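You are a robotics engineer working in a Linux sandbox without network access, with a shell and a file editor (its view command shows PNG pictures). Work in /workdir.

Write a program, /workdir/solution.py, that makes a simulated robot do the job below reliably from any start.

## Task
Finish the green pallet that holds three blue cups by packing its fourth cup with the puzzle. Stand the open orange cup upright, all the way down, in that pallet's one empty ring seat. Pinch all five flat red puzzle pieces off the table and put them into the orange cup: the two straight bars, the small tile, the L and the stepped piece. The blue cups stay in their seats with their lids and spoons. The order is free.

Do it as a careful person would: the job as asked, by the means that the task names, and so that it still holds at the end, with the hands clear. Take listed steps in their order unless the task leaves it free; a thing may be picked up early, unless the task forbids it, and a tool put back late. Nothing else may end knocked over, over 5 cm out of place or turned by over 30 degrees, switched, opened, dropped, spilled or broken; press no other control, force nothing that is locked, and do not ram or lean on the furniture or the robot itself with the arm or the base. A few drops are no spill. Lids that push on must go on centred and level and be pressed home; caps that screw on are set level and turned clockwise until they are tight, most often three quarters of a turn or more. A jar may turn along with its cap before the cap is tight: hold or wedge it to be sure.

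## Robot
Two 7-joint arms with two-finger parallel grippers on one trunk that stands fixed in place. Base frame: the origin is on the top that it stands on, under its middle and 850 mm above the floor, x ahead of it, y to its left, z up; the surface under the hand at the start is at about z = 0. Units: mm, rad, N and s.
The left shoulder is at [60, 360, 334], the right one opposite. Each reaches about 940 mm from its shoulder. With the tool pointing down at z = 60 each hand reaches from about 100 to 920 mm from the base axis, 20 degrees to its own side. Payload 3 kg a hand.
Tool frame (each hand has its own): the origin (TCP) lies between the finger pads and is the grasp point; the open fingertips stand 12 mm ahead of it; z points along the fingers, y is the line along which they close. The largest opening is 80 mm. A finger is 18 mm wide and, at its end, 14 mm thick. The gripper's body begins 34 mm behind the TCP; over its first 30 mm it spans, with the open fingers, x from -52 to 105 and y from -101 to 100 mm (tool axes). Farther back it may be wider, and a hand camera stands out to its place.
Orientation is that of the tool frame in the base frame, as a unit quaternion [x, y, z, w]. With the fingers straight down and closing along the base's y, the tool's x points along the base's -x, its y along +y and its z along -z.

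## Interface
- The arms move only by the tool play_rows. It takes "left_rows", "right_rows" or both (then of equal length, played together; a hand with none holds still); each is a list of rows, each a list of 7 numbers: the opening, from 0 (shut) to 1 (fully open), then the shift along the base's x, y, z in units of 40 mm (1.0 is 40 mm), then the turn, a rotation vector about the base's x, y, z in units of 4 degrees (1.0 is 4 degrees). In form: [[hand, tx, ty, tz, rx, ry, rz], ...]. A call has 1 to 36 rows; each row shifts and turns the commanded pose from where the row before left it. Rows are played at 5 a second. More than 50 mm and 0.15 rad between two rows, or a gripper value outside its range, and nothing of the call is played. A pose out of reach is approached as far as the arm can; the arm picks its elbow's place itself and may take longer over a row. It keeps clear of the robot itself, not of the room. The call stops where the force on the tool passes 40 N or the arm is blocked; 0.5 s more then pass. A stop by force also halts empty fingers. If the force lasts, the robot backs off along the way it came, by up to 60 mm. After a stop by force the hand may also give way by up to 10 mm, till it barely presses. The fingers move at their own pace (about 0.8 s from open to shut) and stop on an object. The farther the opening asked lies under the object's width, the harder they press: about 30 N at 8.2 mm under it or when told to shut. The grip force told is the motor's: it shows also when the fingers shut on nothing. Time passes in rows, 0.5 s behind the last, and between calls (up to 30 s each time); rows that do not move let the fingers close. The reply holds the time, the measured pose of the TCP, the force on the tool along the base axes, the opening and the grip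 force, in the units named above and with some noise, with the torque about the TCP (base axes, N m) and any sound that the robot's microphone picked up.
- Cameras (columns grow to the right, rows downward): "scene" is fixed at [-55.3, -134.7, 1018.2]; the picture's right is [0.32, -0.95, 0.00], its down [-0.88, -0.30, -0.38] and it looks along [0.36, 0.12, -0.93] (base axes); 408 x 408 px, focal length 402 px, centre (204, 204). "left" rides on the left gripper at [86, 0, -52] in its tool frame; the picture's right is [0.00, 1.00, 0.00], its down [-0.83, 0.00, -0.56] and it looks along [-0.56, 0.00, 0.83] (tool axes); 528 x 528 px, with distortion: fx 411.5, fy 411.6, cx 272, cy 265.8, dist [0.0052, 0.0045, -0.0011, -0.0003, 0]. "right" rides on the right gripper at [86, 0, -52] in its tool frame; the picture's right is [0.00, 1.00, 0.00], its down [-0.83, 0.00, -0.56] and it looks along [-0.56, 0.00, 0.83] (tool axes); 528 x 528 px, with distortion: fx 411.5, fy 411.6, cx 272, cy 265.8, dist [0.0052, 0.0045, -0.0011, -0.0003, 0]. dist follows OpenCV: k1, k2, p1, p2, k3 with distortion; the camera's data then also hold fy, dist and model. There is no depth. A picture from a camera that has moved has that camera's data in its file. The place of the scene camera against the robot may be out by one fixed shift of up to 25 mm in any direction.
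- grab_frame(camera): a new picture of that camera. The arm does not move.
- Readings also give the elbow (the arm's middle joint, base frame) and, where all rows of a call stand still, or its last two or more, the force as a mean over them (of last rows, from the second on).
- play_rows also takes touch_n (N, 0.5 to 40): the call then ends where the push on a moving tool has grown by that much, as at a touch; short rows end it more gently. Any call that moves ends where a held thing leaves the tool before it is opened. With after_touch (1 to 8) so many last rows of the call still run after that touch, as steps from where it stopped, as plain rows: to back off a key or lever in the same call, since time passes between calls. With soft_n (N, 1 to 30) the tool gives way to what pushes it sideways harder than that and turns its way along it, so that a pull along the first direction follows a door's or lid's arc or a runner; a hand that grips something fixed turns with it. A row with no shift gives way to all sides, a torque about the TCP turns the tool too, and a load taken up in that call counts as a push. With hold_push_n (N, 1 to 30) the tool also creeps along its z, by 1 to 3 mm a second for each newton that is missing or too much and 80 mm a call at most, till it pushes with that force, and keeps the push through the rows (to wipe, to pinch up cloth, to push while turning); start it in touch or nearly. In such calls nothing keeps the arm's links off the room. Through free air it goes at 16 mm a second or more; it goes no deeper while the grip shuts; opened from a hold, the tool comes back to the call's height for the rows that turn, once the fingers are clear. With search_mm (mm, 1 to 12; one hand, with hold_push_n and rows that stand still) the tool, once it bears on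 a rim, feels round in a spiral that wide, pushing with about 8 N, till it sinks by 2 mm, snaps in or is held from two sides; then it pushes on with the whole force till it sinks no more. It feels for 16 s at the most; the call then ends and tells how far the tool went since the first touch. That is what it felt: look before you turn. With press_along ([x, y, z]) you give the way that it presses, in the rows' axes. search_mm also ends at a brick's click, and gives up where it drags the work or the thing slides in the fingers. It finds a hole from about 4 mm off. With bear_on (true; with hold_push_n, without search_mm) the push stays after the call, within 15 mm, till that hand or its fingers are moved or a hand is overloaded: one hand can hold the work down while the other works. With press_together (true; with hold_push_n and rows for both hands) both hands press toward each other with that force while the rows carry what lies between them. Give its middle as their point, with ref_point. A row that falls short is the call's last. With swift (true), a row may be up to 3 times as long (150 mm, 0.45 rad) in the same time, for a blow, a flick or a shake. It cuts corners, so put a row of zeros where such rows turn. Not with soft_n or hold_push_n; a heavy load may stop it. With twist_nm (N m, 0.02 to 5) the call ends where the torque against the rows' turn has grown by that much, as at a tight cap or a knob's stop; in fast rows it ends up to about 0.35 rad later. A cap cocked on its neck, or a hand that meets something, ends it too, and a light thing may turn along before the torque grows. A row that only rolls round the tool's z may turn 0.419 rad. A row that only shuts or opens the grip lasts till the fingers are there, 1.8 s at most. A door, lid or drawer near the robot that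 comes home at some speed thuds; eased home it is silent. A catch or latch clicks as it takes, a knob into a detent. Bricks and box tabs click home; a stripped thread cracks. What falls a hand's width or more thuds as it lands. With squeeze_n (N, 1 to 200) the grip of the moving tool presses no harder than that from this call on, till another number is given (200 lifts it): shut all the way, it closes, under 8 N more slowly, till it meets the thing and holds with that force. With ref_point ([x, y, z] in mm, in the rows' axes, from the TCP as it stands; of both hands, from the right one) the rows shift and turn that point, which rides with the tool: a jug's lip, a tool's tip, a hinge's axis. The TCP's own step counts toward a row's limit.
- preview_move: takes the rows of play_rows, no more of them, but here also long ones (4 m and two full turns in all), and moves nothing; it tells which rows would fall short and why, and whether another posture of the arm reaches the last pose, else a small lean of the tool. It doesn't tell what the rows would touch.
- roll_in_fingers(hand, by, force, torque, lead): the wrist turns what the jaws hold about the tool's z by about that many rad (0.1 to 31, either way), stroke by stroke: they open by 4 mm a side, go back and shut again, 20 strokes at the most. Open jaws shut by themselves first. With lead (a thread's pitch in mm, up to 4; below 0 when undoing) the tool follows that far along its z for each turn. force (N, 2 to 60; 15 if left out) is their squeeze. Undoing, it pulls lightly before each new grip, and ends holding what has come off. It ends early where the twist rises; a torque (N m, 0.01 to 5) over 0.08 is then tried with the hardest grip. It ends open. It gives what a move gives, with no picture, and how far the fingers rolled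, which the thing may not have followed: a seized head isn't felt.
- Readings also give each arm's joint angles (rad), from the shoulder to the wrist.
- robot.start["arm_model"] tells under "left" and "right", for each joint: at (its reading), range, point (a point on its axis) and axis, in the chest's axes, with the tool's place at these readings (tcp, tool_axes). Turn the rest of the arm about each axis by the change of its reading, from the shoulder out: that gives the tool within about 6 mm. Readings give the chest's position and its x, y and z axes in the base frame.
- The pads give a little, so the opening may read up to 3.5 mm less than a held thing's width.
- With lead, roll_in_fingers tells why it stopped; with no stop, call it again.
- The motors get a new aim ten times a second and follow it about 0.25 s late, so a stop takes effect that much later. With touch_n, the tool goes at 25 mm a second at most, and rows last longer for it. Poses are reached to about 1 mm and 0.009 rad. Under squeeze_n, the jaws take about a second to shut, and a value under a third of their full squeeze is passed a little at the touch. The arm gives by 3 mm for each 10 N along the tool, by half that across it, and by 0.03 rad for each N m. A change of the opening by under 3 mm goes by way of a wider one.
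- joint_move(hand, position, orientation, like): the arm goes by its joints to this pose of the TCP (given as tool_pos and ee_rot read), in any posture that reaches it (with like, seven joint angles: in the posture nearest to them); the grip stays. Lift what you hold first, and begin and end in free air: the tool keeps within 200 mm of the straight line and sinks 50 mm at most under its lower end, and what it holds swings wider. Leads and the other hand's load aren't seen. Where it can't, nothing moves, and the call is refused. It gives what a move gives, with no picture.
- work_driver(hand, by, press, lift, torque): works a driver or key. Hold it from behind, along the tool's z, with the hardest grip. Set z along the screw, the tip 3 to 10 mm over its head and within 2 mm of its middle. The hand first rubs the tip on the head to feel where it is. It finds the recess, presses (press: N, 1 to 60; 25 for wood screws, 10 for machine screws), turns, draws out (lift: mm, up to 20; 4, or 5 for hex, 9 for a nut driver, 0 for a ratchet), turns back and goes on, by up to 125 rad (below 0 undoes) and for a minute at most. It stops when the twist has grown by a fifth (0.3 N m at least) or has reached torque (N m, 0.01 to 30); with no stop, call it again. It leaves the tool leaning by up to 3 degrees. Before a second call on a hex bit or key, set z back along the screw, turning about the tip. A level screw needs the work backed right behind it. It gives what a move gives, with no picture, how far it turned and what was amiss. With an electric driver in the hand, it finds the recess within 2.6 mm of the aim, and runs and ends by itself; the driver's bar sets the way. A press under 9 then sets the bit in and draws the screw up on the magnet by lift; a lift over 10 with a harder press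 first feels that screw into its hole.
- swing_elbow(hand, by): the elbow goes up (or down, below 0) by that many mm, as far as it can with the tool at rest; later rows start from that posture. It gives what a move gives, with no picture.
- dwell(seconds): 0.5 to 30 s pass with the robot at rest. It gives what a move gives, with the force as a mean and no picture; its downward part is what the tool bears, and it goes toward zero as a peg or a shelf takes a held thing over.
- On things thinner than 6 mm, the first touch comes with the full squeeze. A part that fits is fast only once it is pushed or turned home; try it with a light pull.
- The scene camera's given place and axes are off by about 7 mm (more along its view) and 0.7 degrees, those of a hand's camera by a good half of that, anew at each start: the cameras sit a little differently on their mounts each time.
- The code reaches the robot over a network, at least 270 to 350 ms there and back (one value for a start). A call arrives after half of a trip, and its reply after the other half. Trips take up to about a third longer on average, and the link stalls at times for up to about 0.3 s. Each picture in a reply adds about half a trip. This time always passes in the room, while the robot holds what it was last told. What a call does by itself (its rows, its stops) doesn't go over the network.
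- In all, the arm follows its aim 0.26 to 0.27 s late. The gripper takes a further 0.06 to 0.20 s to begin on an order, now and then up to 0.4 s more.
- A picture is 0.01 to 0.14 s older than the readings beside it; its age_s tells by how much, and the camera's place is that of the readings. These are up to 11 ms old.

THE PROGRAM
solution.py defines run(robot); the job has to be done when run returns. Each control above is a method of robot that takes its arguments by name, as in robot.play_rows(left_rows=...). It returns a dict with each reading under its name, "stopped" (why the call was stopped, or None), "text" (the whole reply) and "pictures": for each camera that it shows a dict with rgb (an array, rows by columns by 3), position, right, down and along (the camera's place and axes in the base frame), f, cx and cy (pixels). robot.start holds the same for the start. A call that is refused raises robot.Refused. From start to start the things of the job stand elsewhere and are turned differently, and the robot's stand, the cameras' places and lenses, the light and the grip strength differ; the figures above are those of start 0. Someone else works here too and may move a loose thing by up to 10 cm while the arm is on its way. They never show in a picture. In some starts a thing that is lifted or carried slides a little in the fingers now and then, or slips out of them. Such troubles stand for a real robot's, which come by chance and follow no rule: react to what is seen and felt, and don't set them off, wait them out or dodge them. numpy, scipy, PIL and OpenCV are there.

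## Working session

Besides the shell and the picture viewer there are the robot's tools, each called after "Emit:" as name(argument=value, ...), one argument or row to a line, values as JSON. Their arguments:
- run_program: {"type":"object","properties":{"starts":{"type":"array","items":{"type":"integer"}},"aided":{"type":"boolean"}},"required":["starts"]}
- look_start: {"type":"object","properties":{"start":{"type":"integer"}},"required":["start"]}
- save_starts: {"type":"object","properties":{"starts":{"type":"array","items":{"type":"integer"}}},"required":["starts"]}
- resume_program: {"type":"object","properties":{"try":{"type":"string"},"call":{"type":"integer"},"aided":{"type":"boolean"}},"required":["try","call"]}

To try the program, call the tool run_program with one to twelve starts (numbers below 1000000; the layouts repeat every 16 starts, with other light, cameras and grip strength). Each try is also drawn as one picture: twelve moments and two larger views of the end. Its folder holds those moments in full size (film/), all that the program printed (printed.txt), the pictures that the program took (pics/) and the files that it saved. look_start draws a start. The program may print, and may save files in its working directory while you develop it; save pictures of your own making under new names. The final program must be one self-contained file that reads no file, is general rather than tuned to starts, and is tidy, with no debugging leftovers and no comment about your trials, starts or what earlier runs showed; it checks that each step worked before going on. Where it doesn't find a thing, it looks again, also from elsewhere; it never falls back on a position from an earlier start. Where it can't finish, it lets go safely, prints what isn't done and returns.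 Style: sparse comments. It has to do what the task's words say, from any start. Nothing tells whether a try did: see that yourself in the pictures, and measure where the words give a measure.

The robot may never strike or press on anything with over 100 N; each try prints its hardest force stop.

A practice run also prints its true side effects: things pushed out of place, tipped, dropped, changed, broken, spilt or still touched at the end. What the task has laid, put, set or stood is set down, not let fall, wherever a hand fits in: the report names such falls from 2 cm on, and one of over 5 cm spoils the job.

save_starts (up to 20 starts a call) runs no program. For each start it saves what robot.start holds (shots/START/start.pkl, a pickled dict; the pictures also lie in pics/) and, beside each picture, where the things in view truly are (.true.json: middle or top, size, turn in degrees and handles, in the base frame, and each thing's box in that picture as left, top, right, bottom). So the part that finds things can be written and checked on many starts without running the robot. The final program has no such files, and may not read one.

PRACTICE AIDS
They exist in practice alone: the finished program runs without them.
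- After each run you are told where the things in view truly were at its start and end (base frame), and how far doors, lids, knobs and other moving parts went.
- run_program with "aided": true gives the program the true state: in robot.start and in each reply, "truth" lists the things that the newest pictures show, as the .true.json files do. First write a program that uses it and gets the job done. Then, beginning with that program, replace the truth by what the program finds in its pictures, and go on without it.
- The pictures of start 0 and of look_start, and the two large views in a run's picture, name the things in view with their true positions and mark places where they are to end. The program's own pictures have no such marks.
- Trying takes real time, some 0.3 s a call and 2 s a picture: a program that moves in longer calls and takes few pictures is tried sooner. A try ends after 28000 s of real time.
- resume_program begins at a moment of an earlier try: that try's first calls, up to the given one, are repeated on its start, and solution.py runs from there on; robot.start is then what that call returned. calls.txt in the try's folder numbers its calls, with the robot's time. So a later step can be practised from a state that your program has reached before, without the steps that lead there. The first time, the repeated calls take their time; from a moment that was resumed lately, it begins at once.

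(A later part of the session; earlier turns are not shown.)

```bash
cd /workdir; sed -n 1,520p main.py
```

```text
"""Seat the orange cup in the loaded pallet, then pinch the five red puzzle pieces into it.

Units are mm and degrees. A pose is [x, y, z, yaw, pitch, roll]; all angles 0 is fingers down.
A prism is [x, y, angle, half length, half width, corner radius, top] and reaches down for ever.
"""
import contextlib
import copy
import functools
import heapq
import itertools
from collections import namedtuple

import cv2
import numpy as np
from scipy.optimize import least_squares, minimize
from scipy.spatial.transform import Rotation

DOWN = np.diag([-1.0, 1.0, -1.0])
UP = np.array([0.0, 0.0, 1.0])
CAMERA_AT = np.array([86.0, 0.0, -52.0])
CAMERA_AXIS = np.array([-0.5626, 0.0, 0.8267])
CAMERA_ELEVATION = 55.8
FULL_GAP = 80.0
SQUEEZE = 25.0
PATIENCE = 10

PIECE_COUNT = 5
THICKNESS = 6.0
CUP_HEIGHT = 95.0
CUP_TAPER = 0.14
RIM_INNER, RIM_OUTER = 38.5, 41.0
LOOP_TOP = 79.0
PINCH_DEPTH = 12.0
WALL = 4.0
WAIST_LEVEL, WAIST = 38.0, 64.0
LYING_TILT = 82.0
SEAT_FLOOR = 27.0
RING_TOP = 29.5
POST_TOP = 51.0
LID_LEVEL = 124.0
TABLE_MIDDLE, TABLE_REACH = np.array([380.0, -200.0, 0.0]), 600.0
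SEATS = np.array([[-57.5, -52.5], [57.5, -52.5], [57.5, 52.5], [-57.5, 52.5]])


class Setback(Exception):
    """A step did not work. The job looks again and has another go."""


# ---------------------------------------------------------------- geometry

def heading(angle):
    angle = np.radians(angle)
    return np.stack([np.cos(angle), np.sin(angle), np.zeros_like(angle)], axis=-1)


def bearing(vector):
    return np.degrees(np.arctan2(vector[1], vector[0]))


def wrap(angle, around=0.0):
    return (angle - around + 180) % 360 - 180 + around


def unit(vector):
    return vector / np.linalg.norm(vector)


def apart(a, b):
    return np.hypot(a[0] - b[0], a[1] - b[1])


def turned(xy, angle):
    c, s, _ = heading(angle)
    return np.asarray(xy, float) @ np.array([[c, s], [-s, c]])


def frame(pose):
    return Rotation.from_euler("ZYX", pose[3:], degrees=True).as_matrix() @ DOWN


def to_base(pose, points):
    return pose[:3] + points @ frame(pose).T


def to_tool(pose, points):
    return (points - pose[:3]) @ frame(pose)


def shifted(pose, by):
    return pose + np.r_[by, 0, 0, 0]


def wrist_of(pose):
    return to_base(pose, -207 * UP)


def pose_with(tool_point, target, yaw, pitch=0.0, roll=0.0):
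    pose = np.array([0, 0, 0, yaw, pitch, roll], float)
    return shifted(pose, target - to_base(pose, np.asarray(tool_point, float)))


def view_pose(target, distance, yaw, elevation):
    return pose_with(CAMERA_AT + distance * CAMERA_AXIS, target, yaw, elevation - CAMERA_ELEVATION)


def between(a, b, step, turn):
    count = max(np.linalg.norm(b[:3] - a[:3]) / step, np.abs(b[3:] - a[3:]).sum() / turn, 1)
    return list(np.linspace(a, b, int(np.ceil(count)) + 1)[1:])


def box(x, y, half_x, half_y, top=0.0, angle=0.0):
    return [x, y, angle, half_x, half_y, 0.0, top]


def disc(x, y, radius, top=0.0):
    return [x, y, 0.0, 0.0, 0.0, radius, top]


def laid(prisms, x, y, yaw, z=0.0):
    prisms = np.array(prisms, float)
    prisms[:, :2] = turned(prisms[:, :2], yaw) + [x, y]
    prisms[:, 2] += yaw
    prisms[:, 6] += z
    return prisms


def side_distances(points, prisms):
    c, s, _ = heading(prisms[:, 2]).T
    dx, dy = points[:, :1] - prisms[:, 0], points[:, 1:2] - prisms[:, 1]
    u, v = np.abs(dx * c + dy * s) - prisms[:, 3], np.abs(dy * c - dx * s) - prisms[:, 4]
    return np.hypot(np.maximum(u, 0), np.maximum(v, 0)) + np.minimum(np.maximum(u, v), 0) - prisms[:, 5]


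def clearance(points, prisms, enough=40.0):
    """Least distance from the points to the prisms, negative inside."""
    middle = points.mean(axis=0, keepdims=True)
    spread = np.linalg.norm((points - middle)[:, :2], axis=1).max()
    near = side_distances(middle, prisms)[0] < spread + enough
    prisms = prisms[near & (prisms[:, 6] > points[:, 2].min() - enough)]
    if not len(prisms):
        return enough
    points = points[points[:, 2] < prisms[:, 6].max() + enough]
    side, up = side_distances(points, prisms), points[:, 2:] - prisms[:, 6]
    distance = np.hypot(np.maximum(side, 0), np.maximum(up, 0)) + np.minimum(np.maximum(side, up), 0)
    return min(distance.min(), enough)


def shell(xs, ys, zs, step):
    axes = [np.linspace(lo, hi, int(np.ceil((hi - lo) / step)) + 1) for lo, hi in (xs, ys, zs)]
    points = np.stack(np.meshgrid(*axes), axis=-1).reshape(-1, 3)
    return points[((points == points.min(axis=0)) | (points == points.max(axis=0))).any(axis=1)]


def circle(radius, z, count=36):
    return radius * heading(np.arange(count) * 360 / count) + z * UP


# ---------------------------------------------------------------- models

# The hand behind its fingers, as ranges along the tool's axes and the spacing of test points.
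HAND_BLOCKS = [
    ((-23, 23), (-102, 102), (-60, -34), 11),
    ((-31, 31), (-102, 102), (-148, -60), 24),
    ((-52, -30), (-17, 17), (-82, -46), 12),
    ((70, 108), (-15, 15), (-82, -48), 12),
    ((31, 70), (-8, 8), (-98, -66), 16),
    ((-44, 44), (-44, 44), (-260, -100), 32),
]
HAND_BODY = np.vstack([shell(*block) for block in HAND_BLOCKS])
HAND_PRISMS = np.array([box(np.mean(xs), 0, np.ptp(xs) / 2, ys[1], zs[1]) for xs, ys, zs, _ in HAND_BLOCKS])


def finger_points(gap):
    points = []
    for z in (12, 6, 0, -5, -10, -15, -20, -25, -34):
        thick, wide = np.interp(z, [-25, -5], [26, 14.5]), np.interp(z, [-34, -5], [11, 9])
        points += [(x * wide, side * (gap / 2 + y * thick), z)
                   for x in (-1, 0, 1) for y in (0, 0.5, 1) for side in (-1, 1)]
    return np.array(points)


def hand_points(gap):
    return np.vstack([finger_points(gap), HAND_BODY])


# The cup about the middle of its foot, with its loop along x.
CUP_SLEEVE = np.vstack([circle(26.6, 1.9, 72), circle(36.2, 65, 72)])
CUP_COLLAR = np.vstack([circle(39.0, 68.8, 72), circle(RIM_OUTER, CUP_HEIGHT - 1, 72)])
CUP_LOOP = shell((44, 58), (-10.5, 10.5), (65, LOOP_TOP), 7)
CUP_POINTS = np.vstack([*(circle(26.5 + CUP_TAPER * z, z) for z in (0, 20, 40, 60, 80)),
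                        circle(RIM_OUTER, CUP_HEIGHT), CUP_LOOP])


class Cup(namedtuple("Cup", "foot axes")):
    @classmethod
    def standing(cls, foot, loop):
        return cls(foot, Rotation.from_euler("z", loop, degrees=True).as_matrix())

    @property
    def tilt(self):
        return round(np.degrees(np.arccos(min(self.axes[2, 2], 1))), 2)

    @property
    def on_its_foot(self):
        return self.tilt < 15 and self.foot[2] < 12

    @property
    def rim(self):
        return self.at(CUP_HEIGHT * UP)

    def at(self, points):
        return self.foot + points @ self.axes.T

    def moved(self, shift, turn=(0, 0, 0), pivot=0.0):
        turn = Rotation.from_rotvec(turn, degrees=True).as_matrix()
        return Cup(pivot + turn @ (self.foot - pivot) + shift, turn @ self.axes)

    def carried(self, pose, to):
        return Cup(to_base(to, to_tool(pose, self.foot)), frame(to) @ frame(pose).T @ self.axes)

    def prisms(self):
        rings = [(self.at(z * UP), 27.5 + CUP_TAPER * z) for z in (0, 30, 60, CUP_HEIGHT)]
        discs = [disc(x, y, radius, z + radius * np.sin(np.radians(self.tilt))) for (x, y, z), radius in rings]
        loop = self.at(CUP_LOOP)
        return np.array(discs + [disc(*loop.mean(axis=0)[:2], 13, loop[:, 2].max())])


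class Pattern:
    """A flat outline as weighted points: +1 where its colour is, -1 just beside it."""

    def __init__(self, solid, band, step, thickness=0.0, holes=None, hidden=None):
        solid = np.array(solid, float)
        reach = (np.hypot(*solid[:, :2].T) + np.hypot(*solid[:, 3:5].T) + solid[:, 5]).max() + band
        line = (np.arange(-np.ceil(reach / step), np.ceil(reach / step)) + 0.5) * step
        points = np.stack(np.meshgrid(line, line), axis=-1).reshape(-1, 2)
        distance = side_distances(points, solid).min(axis=1)
        if holes:
            distance = np.maximum(distance, -side_distances(points, np.array(holes)).min(axis=1))
        keep = distance < band
        if hidden:
            keep &= side_distances(points, np.array(hidden)).min(axis=1) > 0
        weights = np.clip(-2 * distance[keep] / step, -1, 1)
        self.points, self.weights = points[keep], weights / weights[weights > 0].sum()
        self.step, self.thickness = step, thickness
        self.half = int(np.linalg.norm(self.points, axis=1).max() / step) + 2

    @functools.lru_cache(maxsize=None)
    def kernel(self, angle):
        kernel = np.zeros((2 * self.half + 1,) * 2, np.float32)
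        columns, rows = np.rint(turned(self.points, angle) / self.step + self.half).astype(int).T
        np.add.at(kernel, (rows, columns), self.weights)
        return kernel


# A grip is (x, y, direction of closing, width, how little it is liked).
Shape = namedtuple("Shape", "name prisms grips pattern")
Piece = namedtuple("Piece", "shape x y z yaw")


def shapes(name, boxes, grips):
    for flip in (1, -1) if len(boxes) > 1 else (1,):
        prisms = [box(x, flip * y, half_x, half_y, THICKNESS) for x, y, half_x, half_y in boxes]
        yield Shape(name, prisms, [(x, flip * y, *rest) for x, y, *rest in grips], Pattern(prisms, 7, 1.0, THICKNESS - 1))


SHAPES = [
    *shapes("bar", [(0, 0, 21.5, 8.5)],
            [(0, 0, 90, 17, 0), (10, 0, 90, 17, 2), (-10, 0, 90, 17, 2), (0, 0, 0, 43, 12)]),
    *shapes("tile", [(0, 0, 17, 12)],
            [(0, 0, 90, 24, 0), (7, 0, 90, 24, 2), (-7, 0, 90, 24, 2), (0, 0, 0, 34, 4)]),
    *shapes("L", [(0, -8.5, 22.5, 7), (13.5, 0, 9, 15.5)],
            [(-10, -8.5, 90, 14, 0), (-15, -8.5, 90, 14, 2), (13.5, 0, 90, 31, 3),
             (13.5, 12, 0, 18, 6), (0, -8.5, 0, 45, 12)]),
    *shapes("stepped piece", [(0, 7, 21, 7.5), (9.75, 0, 11.25, 14.5)],
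            [(9.75, 0, 90, 29, 0), (-15, 7, 90, 15, 2), (9.75, -13.5, 0, 22.5, 9), (0, 7, 0, 42, 10)]),
]

PALLET = [box(0, 0, 106.5, 101.5, 30)] + [
    box(*(seat + 37 * heading(angle)[:2]), 7.5, 5.5, POST_TOP, angle) for seat in SEATS for angle in (0, 90, 180, 270)]
PALLET_RINGS = Pattern([disc(*seat, 44) for seat in SEATS], 8, 2.5, holes=[disc(*seat, 29.5) for seat in SEATS])
SEAT_RING = Pattern([disc(0, 0, 60)], 7, 1.0, holes=[disc(0, 0, 29.5)],
                    hidden=[box(*(65 * heading(angle)[:2]), 27, 65, angle=angle) for angle in range(0, 360, 15)])
# The three lids about the empty seat, for either kind of corner that this seat can be.
LID_PLACES = [(SEATS[1:] - SEATS[0]) * [1, flip] for flip in (1, -1)]
LID_PATTERNS = [Pattern([disc(*place, 46) for place in places], 15, 2.5, 10) for places in LID_PLACES]

# The suction tool's stand, the vacuum unit, the table, its duct and the conveyor, about the tool's axis.
HOLDER = [box(-78, -43, 40, 24, 50, 27.5), box(1, -1, 49.5, 38.5, 49.5, 27.5)]
HOLDER_PATTERN = Pattern(HOLDER, 10, 2.5, 10, hidden=[disc(0, 0, 36), box(27, 13, 35, 23, angle=27.5)])
STATION = HOLDER + [
    disc(0, 0, 30, 113), disc(0, 0, 35, 100), disc(-36, -4, 8, 90), disc(22, 26, 9, 100),
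    box(-111, -31, 17, 4, 40, 27.5), box(-101, -85.5, 21, 45.5, 37.5), disc(-77.5, -240, 159, 35),
    box(-57, -260, 92, 97, 208), box(-19, -165, 43, 20, 190), disc(16, -141, 20, 145),
    box(-10, -170, 50, 24, 235), box(-10, -230, 45, 50, 261),
    box(-885, 0, 1000, 2000), box(150, 0, 35, 2000, -8), box(285, 0, 100, 2000, 28),
]
ROBOT_STAND = np.array([disc(60, -360, 80, 420), disc(60, 360, 80, 420), disc(-10, 0, 60, 150), disc(-10, 0, 35, 1000)])
TABLE = np.array([box(0, 0, 2000, 2000)])


def in_work_area(point):
    return np.abs(point - TABLE_MIDDLE).max() < TABLE_REACH and side_distances(point[None], ROBOT_STAND).min() > 20


def piece_prisms(piece):
    return laid(piece.shape.prisms, piece.x, piece.y, piece.yaw, piece.z)


def piece_corners(piece):
    return np.array([(*(turned((u * half_x, v * half_y), angle) + (x, y)), top - down)
                     for x, y, angle, half_x, half_y, _, top in piece_prisms(piece)
                     for u in (-1, 1) for v in (-1, 1) for down in (0, THICKNESS)])


def pallet_outline(pallet):
    x, y, angle, half_x, half_y = pallet[0, :5]
    return np.array([(*(turned((u * (half_x + 4), v * (half_y + 4)), angle) + (x, y)), z)
                     for u in (-1, 1) for v in (-1, 1) for z in (0, pallet[:, 6].max())])


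# ---------------------------------------------------------------- seeing

class View:
    """One picture of a hand camera, sorted into colours."""

    def __init__(self, picture, gap, mount):
        self.focal = np.array([picture["f"], picture.get("fy", picture["f"])], float)
        self.centre = np.array([picture["cx"], picture["cy"]], float) - 0.5
        self.given_place = np.array(picture["position"], float)
        self.given_axes = Rotation.from_matrix([picture[k] for k in ("right", "down", "along")]).as_matrix()
        self.remount(mount)

        matrix = np.array([[self.focal[0], 0, self.centre[0]], [0, self.focal[1], self.centre[1]], [0, 0, 1]])
        rgb = np.ascontiguousarray(np.asarray(picture["rgb"])[..., :3], np.float32)
        rgb = cv2.undistort(rgb, matrix, np.array(picture.get("dist", np.zeros(5)), float))
        rgb = cv2.GaussianBlur(rgb, (0, 0), 0.6) + 1
        grey = rgb[(rgb.max(axis=2) < 1.25 * rgb.min(axis=2)) & (rgb.min(axis=2) > 70)]
        table = np.percentile(grey, 70, axis=0) if len(grey) > 5000 else np.full(3, 160.0)
        r, g, b = np.moveaxis(rgb / table.astype(np.float32), 2, 0)
        warm = (r > 1.4 * g) & (r > 1.6 * b) & (r > 0.25)
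        yellowness = (g - b) / np.maximum(r - b, 1e-3)
        self.layers = {
            "pale": np.minimum(np.minimum(r, g), b),
            "grey": np.maximum(np.maximum(r, g), b) < 1.5 * np.minimum(np.minimum(r, g), b),
            "red": warm & (r > 1.55 * g) & (yellowness < 0.2) & (r - g > 0.4 * cv2.dilate(r - g, np.ones((5, 5)))),
            "orange": warm & (yellowness > 0.24),
            "green": (g > 1.3 * r) & (g > 1.6 * b) & (r > b) & (g > 0.15),
            "dark green": (g > 1.6 * r) & (g > 1.3 * b) & (b > r) & (g > 0.15),
            "blue": (b > 1.7 * r) & (b > 1.2 * g) & (b > 0.25),
            "black": np.maximum(np.maximum(r, g), b) < 0.4,
        }
        rows, columns = np.indices(r.shape)
        self.seen = (rows < self.centre[1] + 0.26 * self.focal[1]) | (
            np.abs(columns - self.centre[0]) < self.focal[0] * gap / 220 - 6)
        self.seen[:3] = self.seen[-3:] = self.seen[:, :3] = self.seen[:, -3:] = False

    def remount(self, mount):
        self.place = self.given_place + mount[:3] @ self.given_axes
        self.axes = Rotation.from_rotvec(mount[3:], degrees=True).as_matrix().T @ self.given_axes

    def carried(self, pose, to):
        """This view as if the hand had been at another pose."""
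        view = copy.copy(self)
        view.place, view.axes = to_base(to, to_tool(pose, self.place)), self.axes @ frame(pose) @ frame(to).T
        view.seen = np.ones_like(self.seen)
        return view

    def project(self, points):
        local = (points - self.place) @ self.axes.T
        return local[..., :2] / np.maximum(local[..., 2:], 1e-3) * self.focal + self.centre

    def ray(self, pixel):
        return np.r_[(pixel - self.centre) / self.focal, 1] @ self.axes

    def on_level(self, pixel, z):
        ray = self.ray(pixel)
        return self.place + np.multiply.outer((z - self.place[2]) / min(ray[2], -1e-3), ray)

    def sample(self, image, points):
        """The image's values at a 2D array of points, and whether each point is in sight."""
        pixels = np.clip(self.project(points), -9, 9999).astype(np.float32)
        return [cv2.remap(layer.astype(np.float32), pixels, None, cv2.INTER_LINEAR) for layer in (image, self.seen)]

    def blobs(self, colour, thinnest=1):
        """(middle pixel, area at unit distance, whether wholly in sight) of each patch of a colour."""
        mask = (self.layers[colour] & self.seen).astype(np.uint8)
        mask = cv2.morphologyEx(mask, cv2.MORPH_OPEN, np.ones((thinnest, thinnest), np.uint8))
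        count, labels, stats, middles = cv2.connectedComponentsWithStats(mask)
        cut = set(np.unique(labels[cv2.dilate((~self.seen).astype(np.uint8), np.ones((3, 3))) > 0]))
        return [(middles[i], stats[i, 4] / self.focal.prod(), i not in cut)
                for i in range(1, count) if stats[i, 4] > 50]


def climb(score, start, steps, tries=800):
    simplex = np.vstack([start, start + np.diag(steps)])
    result = minimize(lambda x: -score(x), start, method="Nelder-Mead",
                      options={"initial_simplex": simplex, "xatol": 0.05, "fatol": 1e-4, "maxfev": tries})
    return -result.fun, result.x


def chart(views, layer, around, half, step, thickness=0.0):
    """The mean of a layer of all views, drawn on the level of a point as a square about it."""
    line = np.arange(-half, half + 1) * step
    grid = around + np.stack([*np.meshgrid(line, line), np.zeros((len(line),) * 2)], axis=-1)
    total, count = np.zeros((2, len(line), len(line)), np.float32)
    for view in views:
        value, seen = view.sample(view.layers[layer], grid + thickness / 2 * UP)
        if thickness:
            value, seen = np.minimum((value, seen), view.sample(view.layers[layer], grid - thickness / 2 * UP))
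        total += value * seen
        count += seen
    return total / np.maximum(count, 1e-3) * (count > 0.5)


def locate(views, colour, patterns, around, reach, angles):
    """Best (score, pattern number, [x, y, yaw]) on the level of a point, within reach of it."""
    step = patterns[0].step
    span = int(reach / step)
    half = span + max(pattern.half for pattern in patterns)
    image = chart(views, colour, around, half, step, patterns[0].thickness)
    smooth = cv2.GaussianBlur(image, (0, 0), 1.0)
    found = []
    for number, pattern in enumerate(patterns):
        window = slice(half - span - pattern.half, half + span + pattern.half + 1)
        starts = []
        for angle in angles:
            match = cv2.matchTemplate(image[window, window], pattern.kernel(angle), cv2.TM_CCORR)
            _, peak, _, corner = cv2.minMaxLoc(match)
            starts.append((peak, *((np.array(corner) - span) * step), angle))

        def score(x):
            pixels = ((turned(pattern.points, x[2]) + x[:2]) / step + half).astype(np.float32)
            return float(cv2.remap(smooth, pixels[None], None, cv2.INTER_LINEAR)[0] @ pattern.weights)

        value, place = climb(score, np.array(max(starts)[1:]), [step, step, 2.0])
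        found.append((value, number, place + [around[0], around[1], 0]))
    return max(found, key=lambda entry: entry[0])


def fit_mount(views):
    """The camera's offset on its mount that makes all sightings of the red pieces agree."""
    groups = []
    for view in views:
        for pixel, _, whole in view.blobs("red"):
            if not whole:
                continue
            point = view.on_level(pixel, THICKNESS / 2)
            group = next((g for g in groups if apart(g[0], point) < 18), None)
            if group is None:
                groups.append((point, [(view, pixel)]))
            else:
                group[1].append((view, pixel))
    groups = [group for group in groups if len(group[1]) >= 3]
    if not groups:
        return None

    def misfit(x):
        for view in views:
            view.remount(x[:6])
        points = x[6:].reshape(-1, 3)
        errors = [(view.project(point) - pixel) / 0.4
                  for point, (_, sightings) in zip(points, groups) for view, pixel in sightings]
        return np.concatenate(errors + [(points[:, 2] - THICKNESS / 2) / 0.5, x[:6] / [4, 4, 7, 0.5, 0.5, 0.5]])

    x = np.concatenate([np.zeros(6)] + [point for point, _ in groups])
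    for loss in ("soft_l1", "cauchy"):
        x = least_squares(misfit, x, loss=loss, f_scale=1.5, max_nfev=60).x
    return x[:6]


def flat_things(views, colour):
    """Middles of the piece-sized patches of a colour, their heights found by crossing the views."""
    levels = np.arange(-12.0, 140.0)
    spots = [(view, *blob) for view in views for blob in view.blobs(colour)]
    spots.sort(key=lambda spot: (not spot[3], -spot[2]))
    middles = []
    while spots:
        view, pixel, area, whole = spots.pop(0)
        line = view.on_level(pixel, levels)
        depth = (line - view.place) @ view.axes[2]
        misses = np.array([np.linalg.norm(other.project(line) - at, axis=1) / other.focal[0]
                           * np.linalg.norm(line - other.place, axis=1)
                           if other is not view else np.full(len(levels), 99.0)
                           for other, at, _, _ in spots]).reshape(-1, len(levels))
        trust = np.array([1.0 if spot[3] and whole else 0.0 for spot in spots])
        support = trust @ np.exp(-(misses / 3) ** 2) + 0.4 * np.exp(-((levels - THICKNESS / 2) / 3) ** 2)
        best = int(np.argmax(support))
        if 150 < area * depth[best] ** 2 < 3000 and in_work_area(line[best]):
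            spots = [spot for spot, miss in zip(spots, misses[:, best]) if miss > 14]
            if all(np.linalg.norm(line[best] - middle) > 20 for middle in middles):
                middles.append(line[best])
    return middles


def fit_piece(views, middle, reach=14, colour="red"):
    z = middle[2] - THICKNESS / 2
    z = 0.0 if abs(z) < 3.5 else z
    around = np.array([middle[0], middle[1], z + THICKNESS / 2])
    score, number, (x, y, yaw) = locate(views, colour, [shape.pattern for shape in SHAPES], around, reach, range(0, 360, 9))
    return score, Piece(SHAPES[number], x, y, z, yaw)


def find_pieces(views, colour, least_score):
    pieces = []
    fits = [fit_piece(views, middle, colour=colour) for middle in flat_things(views, colour)]
    for score, piece in sorted(fits, key=lambda fit: -fit[0]):
        if score > least_score and all(apart(piece[1:], other[1:]) > 12 for other in pieces):
            pieces.append(piece)
    return pieces


def find_station(views):
    guesses = [view.on_level(pixel, 75.0) for view in views for pixel, _, _ in view.blobs("dark green")]
    fits = []
    while guesses:
        x, y, _ = guesses[0]
        guesses = [guess for guess in guesses if apart(guess, (x, y)) > 30]
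        fits.append(locate(views, "black", [HOLDER_PATTERN], np.array([x, y, 44.0]), 60, range(0, 360, 4)))
    score, _, place = max(fits, key=lambda fit: fit[0], default=(0, 0, None))
    return laid(STATION, *place) if score > 0.45 else None
```

```bash
cd /workdir; sed -n 520,1000p main.py
```

```text
    return laid(STATION, *place) if score > 0.45 else None


def rim_contrast(views, middles):
    """How well a pale lip round a darker inside shows about each of these points."""
    total, count = np.zeros((2, len(middles)))
    for view in views:
        lip, seen = view.sample(view.layers["pale"], middles[:, None] + circle(RIM_INNER + 1.0, 0, 60))
        wall, _ = view.sample(view.layers["pale"], middles[:, None] + circle(RIM_INNER - 1.2, 0, 60))
        grey, _ = view.sample(view.layers["grey"], middles[:, None] + circle(RIM_INNER - 2.5, 0, 60))
        total += (np.tanh(8 * (lip - wall) / (lip + wall + 0.2)) * grey * seen).sum(axis=1)
        count += seen.sum(axis=1)
    return total / np.maximum(count, 36)


def fit_rim(views, around, reach, free_height=False):
    line = np.arange(-reach, reach + 0.1, 1.25)
    heights = np.arange(-6, 30, 2.0) if free_height else [0.0]
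    middles = around + np.array(list(itertools.product(line, line, heights)))
    best = middles[np.argmax(rim_contrast(views, middles))]
    free = 3 if free_height else 2
    score, x = climb(lambda x: rim_contrast(views, np.r_[x, best[free:]][None])[0], best[:free], np.full(free, 0.6))
    return score, np.r_[x, best[free:]]


def fit_loop(views, cup):
    """The cup turned about its axis so that its loop lies where the edges show it."""
    edges = [(r, side * t, 0, 1) for r in (46, 49, 52, 54) for side in (-1, 1) for t in (6, 10.5)]
    edges += [(r, t, 1, 0) for r in (47, 54, 58) for t in (-5, -2, 2, 5)]
    edges = np.array(edges, float)
    angles = np.arange(0, 360, 3)
    flat = np.array([[turned(edges[:, :2] + side * edges[:, 2:], angle) for angle in angles] for side in (-1.2, 1.2)])
    points = cup.at(np.concatenate([flat, np.full((*flat.shape[:3], 1), LOOP_TOP)], axis=3))
    in_sight = [view for view in views if view.sample(view.seen, points[0])[1].mean() > 0.9] or views
    view = max(in_sight, key=lambda view: unit(view.place - cup.rim) @ cup.axes[:, 2])
    (a, seen), (b, _) = (view.sample(view.layers["pale"], side) for side in points)
    grey, _ = view.sample(view.layers["grey"], points[0])
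    strength = (np.minimum(np.abs(a - b) / (a + b + 0.2), 0.04) * seen * grey * (points[0, ..., 2] > 0)).mean(axis=1)
    return cup.moved(0, angles[np.argmax(strength)] * cup.axes[:, 2], cup.foot)


def sleeve_is_orange(views, foot):
    """False only if the cup's side is well in sight and has another colour."""
    orange = total = 0.0
    for view in views:
        normals = heading(bearing(view.place - foot) + np.arange(-40, 41, 10))
        points = np.array([foot + (26 + CUP_TAPER * z) * normals + z * UP for z in range(28, 53, 8)])
        rays = view.place - points
        value, seen = view.sample(view.layers["orange"], points)
        seen *= (rays * normals).sum(axis=2) > 0.48 * np.linalg.norm(rays, axis=2)
        orange, total = orange + (value * seen).sum(), total + seen.sum()
    return total < 20 or orange > 0.15 * total


def find_standing_cup(views, around, reach):
    """The upright cup that stands on the level of a point, within reach of it."""
    step = 1.5
    span, half = int(reach / step), int(RIM_OUTER / step)
    pale = cv2.GaussianBlur(chart(views, "pale", around + CUP_HEIGHT * UP, span + half, step), (0, 0), 0.6)
    slope = np.gradient(np.log(pale + 0.1))
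    steepness = np.hypot(*slope) + 0.03
    offsets = np.mgrid[-half:half + 1, -half:half + 1] * step
    radius = np.hypot(*offsets) + 1e-6
    ring = np.exp(-((radius - RIM_INNER) / 1.2) ** 2)
    votes = sum(cv2.matchTemplate(part / steepness, (ring * offset / radius).astype(np.float32), cv2.TM_CCORR)
                for part, offset in zip(slope, offsets))
    fits = []
    for _ in range(4):
        corner = cv2.minMaxLoc(votes)[3]
        cv2.circle(votes, corner, 20, 0, -1)
        fits.append(fit_rim(views, around + np.r_[(np.array(corner) - span) * step, CUP_HEIGHT], 4))
    for score, rim in sorted(fits, key=lambda fit: -fit[0]):
        foot = rim - CUP_HEIGHT * UP
        if score > 0.4 and in_work_area(foot) and (apart(foot, around) < 25 or sleeve_is_orange(views, foot)):
            return fit_loop(views, Cup.standing(foot, 0))
    return None


def hull(view, points):
    return cv2.convexHull(np.clip(view.project(points), -3000, 3000).astype(np.float32))


def sleeve_edge(view, near):
    """Pixels along the outline of the largest orange patch near a point, where that outline is in sight."""
    orange = view.layers["orange"].astype(np.uint8)
    for operation in (cv2.MORPH_CLOSE, cv2.MORPH_OPEN):
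        orange = cv2.morphologyEx(orange, operation, np.ones((5, 5)))
    outlines = cv2.findContours(orange * view.seen, cv2.RETR_EXTERNAL, cv2.CHAIN_APPROX_NONE)[0]
    outlines = [outline for outline in outlines
                if np.linalg.norm(np.cross(unit(view.ray(outline[:, 0].mean(axis=0))), near - view.place)) < 55]
    edge = max(outlines, key=cv2.contourArea, default=np.zeros((0, 1, 2), int))[:, 0]
    edge = edge[cv2.erode(view.seen.astype(np.uint8), np.ones((3, 3)))[edge[:, 1], edge[:, 0]] > 0]
    return edge[::len(edge) // 80 + 1].astype(float) if len(edge) > 60 else []


def sleeve_misses(view, edge, cup):
    """How far inside the outline of the cup's sleeve these pixels lie."""
    sleeve, collar = hull(view, cup.at(CUP_SLEEVE)), hull(view, cup.at(CUP_COLLAR))
    misses = np.array([cv2.pointPolygonTest(sleeve, tuple(pixel), True) for pixel in edge])
    if (view.place - cup.foot) @ cup.axes[:, 2] > CUP_COLLAR[0, 2]:
        misses = np.minimum(misses, [-cv2.pointPolygonTest(collar, tuple(pixel), True) for pixel in edge])
    return misses - 0.5


def sleeve_filling(view, cup):
    """The share of the place where the sleeve should show that is orange."""
    place = cv2.fillPoly(np.zeros(view.seen.shape, np.uint8), [np.int32(hull(view, cup.at(CUP_SLEEVE)))], 1)
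    cv2.fillPoly(place, [np.int32(hull(view, cup.at(CUP_COLLAR)))], 0)
    place = (place > 0) & view.seen
    return view.layers["orange"][place].sum() / (place.sum() + 1)


def fit_sleeve(sightings, cup, axes, pivot, give):
    """(share of the edges that fit, cup) after shifting along three axes and turning about the first two."""
    def moved(x):
        return cup.moved(axes @ x[:3], axes[:, :2] @ x[3:], pivot)

    def misses(x):
        return np.concatenate([sleeve_misses(view, edge, moved(x)) for view, edge in sightings])

    def misfit(x, scale):
        errors = misses(x)
        return np.r_[np.sign(errors) * scale * np.sqrt(np.log1p((errors / scale) ** 2)), x / give]

    x = np.zeros(5)
    for scale in (12.0, 2.0):
        x = least_squares(lambda x: misfit(x - 100, scale), x + 100, diff_step=1e-3, xtol=1e-4, max_nfev=25).x - 100
    return np.mean(np.abs(misses(x)) < 2.5), moved(x)


def fit_held_cup(view, pose, cup):
    """Where the cup hangs in the fingers, given where it should. None if it does not show."""
    edge = sleeve_edge(view, cup.at(WAIST_LEVEL * UP))
    if not len(edge):
        return None
    share, cup = fit_sleeve([(view, edge)], cup, frame(pose), pose[:3], np.array([1.0, 0.3, 2.0, 1.0, 1.5]))
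    return cup if share > 0.3 else None


def orange_spots(views):
    """The points above the table where sightings of orange cross, the best supported first."""
    levels = np.arange(-90.0, 170.0, 4)
    blobs = [(view, pixel, area) for view in views for pixel, area, _ in view.blobs("orange", 5)]
    crossings = []
    for view, pixel, _ in blobs:
        line = view.on_level(pixel, levels)
        support = 0
        for other, at, area in blobs:
            depth = np.linalg.norm(line - other.place, axis=1)
            miss = np.linalg.norm(other.project(line) - at, axis=1) / other.focal[0] * depth
            support += np.minimum(area * depth ** 2 / 600, 1) * np.exp(-(miss / 30) ** 2)
        best = np.argmax(support * (levels > 25))
        crossings.append((support[best] ** 3 / support.max() ** 2, line[best]))
    spots = []
    for support, point in sorted(crossings, key=lambda crossing: -crossing[0]):
        if support > 1.1 and in_work_area(point) and all(apart(point, spot) > 70 for spot in spots):
            spots.append(point)
    return spots


def find_fallen_cup(views):
    """The cup in any attitude, by the outline of its sleeve."""
    for middle in orange_spots(views)[:6]:
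        sightings = [(view, sleeve_edge(view, middle)[::2]) for view in views]
        sightings = sorted((sighting for sighting in sightings if len(sighting[1])),
                           key=lambda sighting: -cv2.contourArea(np.float32(sighting[1])))[:4]
        if len(sightings) < 2:
            continue
        guesses = [Cup.standing(middle - 30 * UP, 0).moved(0, tilt * heading(angle), middle)
                   for tilt, step in ((20, 90), (55, 60), (LYING_TILT, 30), (125, 90)) for angle in range(0, 360, step)]
        guesses.sort(key=lambda cup: sum(np.abs(sleeve_misses(view, edge, cup)).mean() for view, edge in sightings))
        fits = [fit_sleeve(sightings, cup, cup.axes, middle, np.full(5, 40.0)) for cup in guesses[:10]]
        share, cup = max(fits, key=lambda fit: fit[0])
        if share > 0.4 and np.mean([sleeve_filling(view, cup) for view, _ in sightings]) > 0.5:
            return fit_loop(views, cup)
    return None


def blot_out(views, colour, outline):
    for view in views:
        corners = np.rint(hull(view, outline)).astype(np.int32)
        view.layers[colour] = cv2.fillPoly(view.layers[colour].astype(np.uint8), [corners], 0) > 0


# ---------------------------------------------------------------- moving

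class Arm:
    def __init__(self, robot, side):
        self.robot, self.side = robot, side
        self.sign = 1 if side == "right" else -1
        self.shoulder = np.array([60.0, -360.0 * self.sign, 334.0])
        self.reply = robot.start
        self.mount = np.zeros(6)
        self.aim_gap = self.gap
        self.pose = np.zeros(6)
        self.pose = self.measured()

    @property
    def gap(self):
        return self.reply[self.side + "_finger_gap"]

    def measured(self):
        axes = Rotation.from_quat(self.reply[self.side + "_ee_rot"]).as_matrix()
        yaw, pitch, roll = Rotation.from_matrix(axes @ DOWN).as_euler("ZYX", degrees=True)
        return np.r_[self.reply[self.side + "_tool_pos"], wrap(yaw, self.pose[3]), pitch, roll]

    def azimuth(self, point):
        return bearing(point[:2] - self.shoulder[:2])

    def easy_yaw(self, point):
        """The yaw in the middle of the wrist's range."""
        return self.azimuth(point) + 35 * self.sign

    def stretch(self, pose):
        """Distance from the shoulder to the last joint but two."""
        axis, wrist = frame(pose)[:, 2], wrist_of(pose)
        inward = -heading(self.azimuth(wrist))
        inward -= axis * (inward @ axis)
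        return np.linalg.norm(wrist + 88 * inward / np.linalg.norm(inward) - self.shoulder)

    def strain(self, pose):
        """0 well inside the arm's reach, 1 about at its limit."""
        stretch = self.stretch(pose)
        twist = abs(pose[3] - self.easy_yaw(wrist_of(pose)))
        return max(0, (225 - stretch) / 30, (stretch - 665) / 40, (twist - 110) / 35)

    def raised(self, pose, height):
        """The pose at a travelling height, and far enough out for the elbow."""
        pose = shifted(pose, max(0, height - pose[2]) * UP)
        outward = heading(np.clip(self.azimuth(wrist_of(pose)), -50, 50))
        while apart(pose, self.shoulder) < 250 or self.stretch(pose) < 235:
            pose = shifted(pose, 10 * outward)
        return pose

    def pose_at(self, point, axes):
        pose = np.r_[point, Rotation.from_matrix(axes @ DOWN).as_euler("ZYX", degrees=True)]
        pose[3] = wrap(pose[3], self.easy_yaw(wrist_of(pose)))
        return pose

    def rows(self, poses):
        rows = []
        for a, b in zip([self.pose, *poses], poses):
            turn = Rotation.from_matrix(frame(b) @ frame(a).T).as_rotvec(degrees=True)
            rows.append(np.r_[np.clip(self.aim_gap / FULL_GAP, 0, 1), (b[:3] - a[:3]) / 40, turn / 4].tolist())
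        return rows

    def steps(self, waypoints, step, turn):
        return [pose for a, b in zip([self.pose, *waypoints], waypoints) for pose in between(a, b, step, turn)]

    def reaches(self, waypoints):
        poses = self.steps(waypoints, 1000, 60)
        poses = [poses[i] for i in np.unique(np.linspace(0, len(poses) - 1, 36).round().astype(int))]
        text = self.robot.preview_move(**{self.side + "_rows": self.rows(poses)})["text"]
        return "fall short" not in text

    def play(self, poses, **options):
        """Run through these poses. True if the last one was reached."""
        for first in range(0, len(poses), 36):
            part = poses[first:first + 36]
            self.reply = self.robot.play_rows(**{self.side + "_rows": self.rows(part)}, **options)
            self.pose = part[-1]
            if not self.reply["stopped"] and np.abs(self.measured() - self.pose).max() > 3:
                self.reply = self.robot.play_rows(**{self.side + "_rows": self.rows([self.pose] * 3)})
            error = self.measured() - self.pose
            if self.reply["stopped"] or np.abs(error).max() > 5:
                self.pose = self.pose + error
                return False
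            self.pose = self.pose + 0.4 * error
        return True

    def move(self, *waypoints, step=45.0):
        if not self.play(self.steps(waypoints, step, 8) + [waypoints[-1]]):
            raise Setback(f"a move ended early ({self.reply['stopped']})")

    def feel(self, *waypoints, force=3.0, creep=0.0, creep_step=0.8):
        """Move until something is touched, creeping over the last stretch. True if it touched."""
        end = waypoints[-1]
        brisk = [pose for pose in self.steps(waypoints, 4.0, 2) if np.linalg.norm(pose[:3] - end[:3]) >= creep]
        return not self.play(brisk + between(brisk[-1] if brisk else self.pose, end, creep_step, 2), touch_n=force)

    def rise(self):
        self.play(self.steps([self.raised(self.pose, 330)], 45, 8))

    def withdraw(self):
        self.play(self.steps([shifted(self.pose, -55 * frame(self.pose)[:, 2])], 15, 8))

    def untwist(self):
        """Bring the elbow back up if it has wandered to a side."""
        if abs(self.reply[self.side + "_joint angles"][2]) < 1.0:
            return
        self.rise()
        azimuth = self.azimuth(wrist_of(self.pose))
        like = np.radians([azimuth, 0, 0, 115, 0, 75, azimuth - self.pose[3]])
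        with contextlib.suppress(self.robot.Refused):
            self.reply = self.robot.joint_move(hand=self.side, position=self.pose[:3].tolist(), like=like.tolist(),
                                               orientation=Rotation.from_matrix(frame(self.pose)).as_quat().tolist())
            self.pose = self.measured()

    def set_gap(self, gap, rise=0.0):
        self.aim_gap = gap
        self.play([shifted(self.pose, rise * UP)] * 3, squeeze_n=SQUEEZE)

    def holds(self):
        return self.aim_gap == 0 and self.gap > 1.2

    def look(self):
        return View(self.robot.grab_frame(camera=self.side)["pictures"][self.side], self.gap, self.mount)


# ---------------------------------------------------------------- the job

Pinch = namedtuple("Pinch", "pose hover gap width piece")


class Hold(namedtuple("Hold", "cost pick entry put goal gap width")):
    """A way to move the cup. The open fingers come by the entry pose."""

    @property
    def hover(self):
        return shifted(self.entry, -45 * frame(self.pick)[:, 2])


def cheapest(holds, count):
    return sorted((hold for hold in holds if hold.cost < 100), key=lambda hold: hold.cost)[:count]


# Views as (azimuth from the shoulder, distance of the target, elevation, yaw off the azimuth).
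SWEEP = [(-30, 330, 90, 0), (-32, 620, 70, 0), (-5, 620, 68, 0), (10, 330, 90, 0), (22, 620, 68, 0),
         (50, 780, 56, 0), (50, 560, 72, 0), (72, 640, 66, 0), (55, 330, 90, 0)]
WIDE_SWEEP = [(70, 330, 85, 40), (62, 620, 65, 30), (35, 700, 62, -40), (30, 430, 80, 90), (8, 680, 62, 50),
              (-5, 400, 80, -70), (-20, 680, 62, -40), (-30, 480, 75, 90), (-50, 560, 70, 30), (-65, 330, 90, 0)]


class Job:
    def __init__(self, robot):
        self.robot = robot
        self.arm = Arm(robot, "right")
        self.calibrated = False
        self.station = self.spare_pallet = self.loaded_pallet = self.seat = self.cup = None
        self.pieces, self.strays = [], []
        self.seated = False
        self.packed = 0
        self.failed_pinches, self.trouble_spots = [], []

    # -- what is where

    def obstacles(self, without=None, above=-np.inf):
        parts = [ROBOT_STAND, TABLE if self.station is None else self.station, self.spare_pallet, self.loaded_pallet]
        parts += [piece_prisms(piece) for piece in self.pieces + self.strays if piece is not without]
        if self.cup and self.cup is not without:
            parts.append(self.cup.prisms())
        prisms = np.vstack([part for part in parts if part is not None])
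        return prisms[prisms[:, 6] > above]

    def free_corner(self, point):
        """The way out of the loaded pallet if this point is its empty seat, else zero."""
        return heading(bearing(self.seat[:2] - self.loaded_pallet[0, :2])) * (apart(point, self.seat) < 1)

    def route(self, goal, load=np.zeros((0, 3))):
        """Waypoints to a pose, at the lowest height that keeps the hand and its load well clear."""
        arm, prisms = self.arm, self.obstacles()
        points = np.vstack([hand_points(max(arm.gap, arm.aim_gap)), load])
        for height in (100, 160, 220, 290, 360):
            start, end = arm.raised(arm.pose, height), arm.raised(goal, height)
            path = [start] + [arm.raised(pose, height) for pose in between(start, end, 44, 24)]
            if all(clearance(to_base(pose, points), prisms) > 18 for pose in path):
                break
        return path + [goal]

    def look_from(self, target, distance, yaw, elevation):
        arm = self.arm
        pose = view_pose(target, distance, yaw, elevation)
        while arm.stretch(pose) > 680 and elevation > 50:
            elevation -= 2
            pose = view_pose(target, distance, yaw, elevation)
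        pose[3] = wrap(yaw, arm.easy_yaw(pose))
        arm.untwist()
        arm.aim_gap = FULL_GAP
        arm.play(arm.steps(self.route(arm.raised(pose, 0)), 45, 8))
        return arm.look()

    def sweep(self, places):
        arm = self.arm
        if abs(places[0][0] - arm.azimuth(arm.pose)) > abs(places[-1][0] - arm.azimuth(arm.pose)):
            places = places[::-1]
        arm.rise()
        return [self.look_from(arm.shoulder * [1, 1, 0] + distance * heading(azimuth), 540, azimuth + yaw, elevation)
                for azimuth, distance, elevation, yaw in places]

    def calibrate(self, views):
        arm = self.arm
        marks = flat_things(views, "red")
        if not marks:
            return
        middle = np.median(marks, axis=0)
        azimuth = arm.azimuth(middle)
        target = arm.shoulder * [1, 1, 0] + np.clip(apart(middle, arm.shoulder), 400, 500) * heading(azimuth)
        views += [self.look_from(target, 430, azimuth + yaw, elevation) for yaw, elevation in ((-70, 70), (60, 62), (140, 78))]
        mount = fit_mount(views)
        if mount is not None:
            arm.mount, self.calibrated = mount, True
        for view in views:
            view.remount(arm.mount)

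    def find_pallets(self, views):
        score, number, place = locate(views, "blue", LID_PATTERNS, TABLE_MIDDLE + LID_LEVEL * UP, TABLE_REACH, range(0, 360, 4))
        if score > 0.4 and (self.seat is None or apart(place, self.seat) > 12):
            self.set_loaded_pallet(place, number)
        if self.seat is not None:
            for colour in ("green", "dark green"):
                blot_out(views, colour, pallet_outline(self.loaded_pallet))
        score, _, place = locate(views, "green", [PALLET_RINGS], TABLE_MIDDLE + RING_TOP * UP, TABLE_REACH, range(0, 180, 4))
        if score > 0.3:
            self.spare_pallet = laid(PALLET, *place)
            blot_out(views, "green", pallet_outline(self.spare_pallet))

    def set_loaded_pallet(self, place, number):
        lids = LID_PLACES[number]
        middle = lids[1] / 2
        spoons = lids + 50 * (lids - middle) / np.linalg.norm(middle)
        prisms = [*laid(PALLET, *middle, 0), *(disc(*lid, 49, 132) for lid in lids),
                  *(disc(*spoon, 36, 151) for spoon in spoons)]
        self.loaded_pallet = laid(prisms, *place)
        self.seat = np.array([place[0], place[1], SEAT_FLOOR])

    def find_cup(self, views, around, reach):
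        cup = find_standing_cup(views, around * [1, 1, 0], reach)
        if cup is None and self.seat is not None:
            cup = find_standing_cup(views, self.seat, 110)
        return cup or find_fallen_cup(views)

    def survey(self, wide):
        views = self.sweep(SWEEP)
        if wide:
            views += self.sweep(WIDE_SWEEP)
        if wide and self.seat is not None:
            views += [self.look_from(self.seat, 400, self.arm.azimuth(self.seat) + yaw, 54) for yaw in (-70, 0, 70)]
        if not self.calibrated:
            self.calibrate(views)
        self.find_pallets(views)
        if self.station is None:
            self.station = find_station(views)
        if not self.seated:
            self.cup = self.find_cup(views, TABLE_MIDDLE, TABLE_REACH)
        if self.cup:
            blot_out(views, "red", self.cup.at(circle(RIM_OUTER, CUP_HEIGHT)))
        self.pieces, self.strays = find_pieces(views, "red", 0.15), find_pieces(views, "green", 0.6)

    # -- the cup

    def measure_seat(self):
        middle = np.r_[self.loaded_pallet[0, :2], LID_LEVEL]
        view = self.look_from(middle, 380, self.arm.azimuth(middle), 62)
        score, number, place = locate([view], "blue", LID_PATTERNS, middle, 200, range(0, 360, 4))
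        if score < 0.5:
            raise Setback("the three blue cups are not where they were")
        target = np.r_[place[:2], RING_TOP]
        view = self.look_from(target, 280, self.arm.azimuth(target), 78)
        score, _, (x, y, _) = locate([view], "green", [SEAT_RING], target, 15, [0])
        if score < 0.6:
            raise Setback("the fourth seat does not look empty")
        self.set_loaded_pallet((x, y, place[2]), number)

    def look_for_cup(self):
        arm, target = self.arm, self.cup.at(60 * UP)
        azimuth = arm.azimuth(target)
        places = [(azimuth + 30, 60), (azimuth, 88)]
        if self.cup.tilt > 30:
            places += [(azimuth + 110, 62), (bearing(-self.cup.axes[:, 2]), 48)]
        elif self.cup.tilt > 0:
            places += [(azimuth - 50, 52), (azimuth + 100, 56)]
        cup = self.find_cup([self.look_from(target, 360, *place) for place in places], target, 150)
        if cup is None:
            raise Setback("the cup is not where it was")
        self.cup = cup

    def rim_pinch(self, cup, direction, side, slant):
        """The pose that pinches the wall this far round from the loop, leaning as the wall does and slanted along it."""
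        depth = PINCH_DEPTH - abs(slant) / 6
        radius = (RIM_INNER + RIM_OUTER) / 2 - 0.5 - CUP_TAPER * depth
        lean = np.degrees(np.arctan(CUP_TAPER))
```

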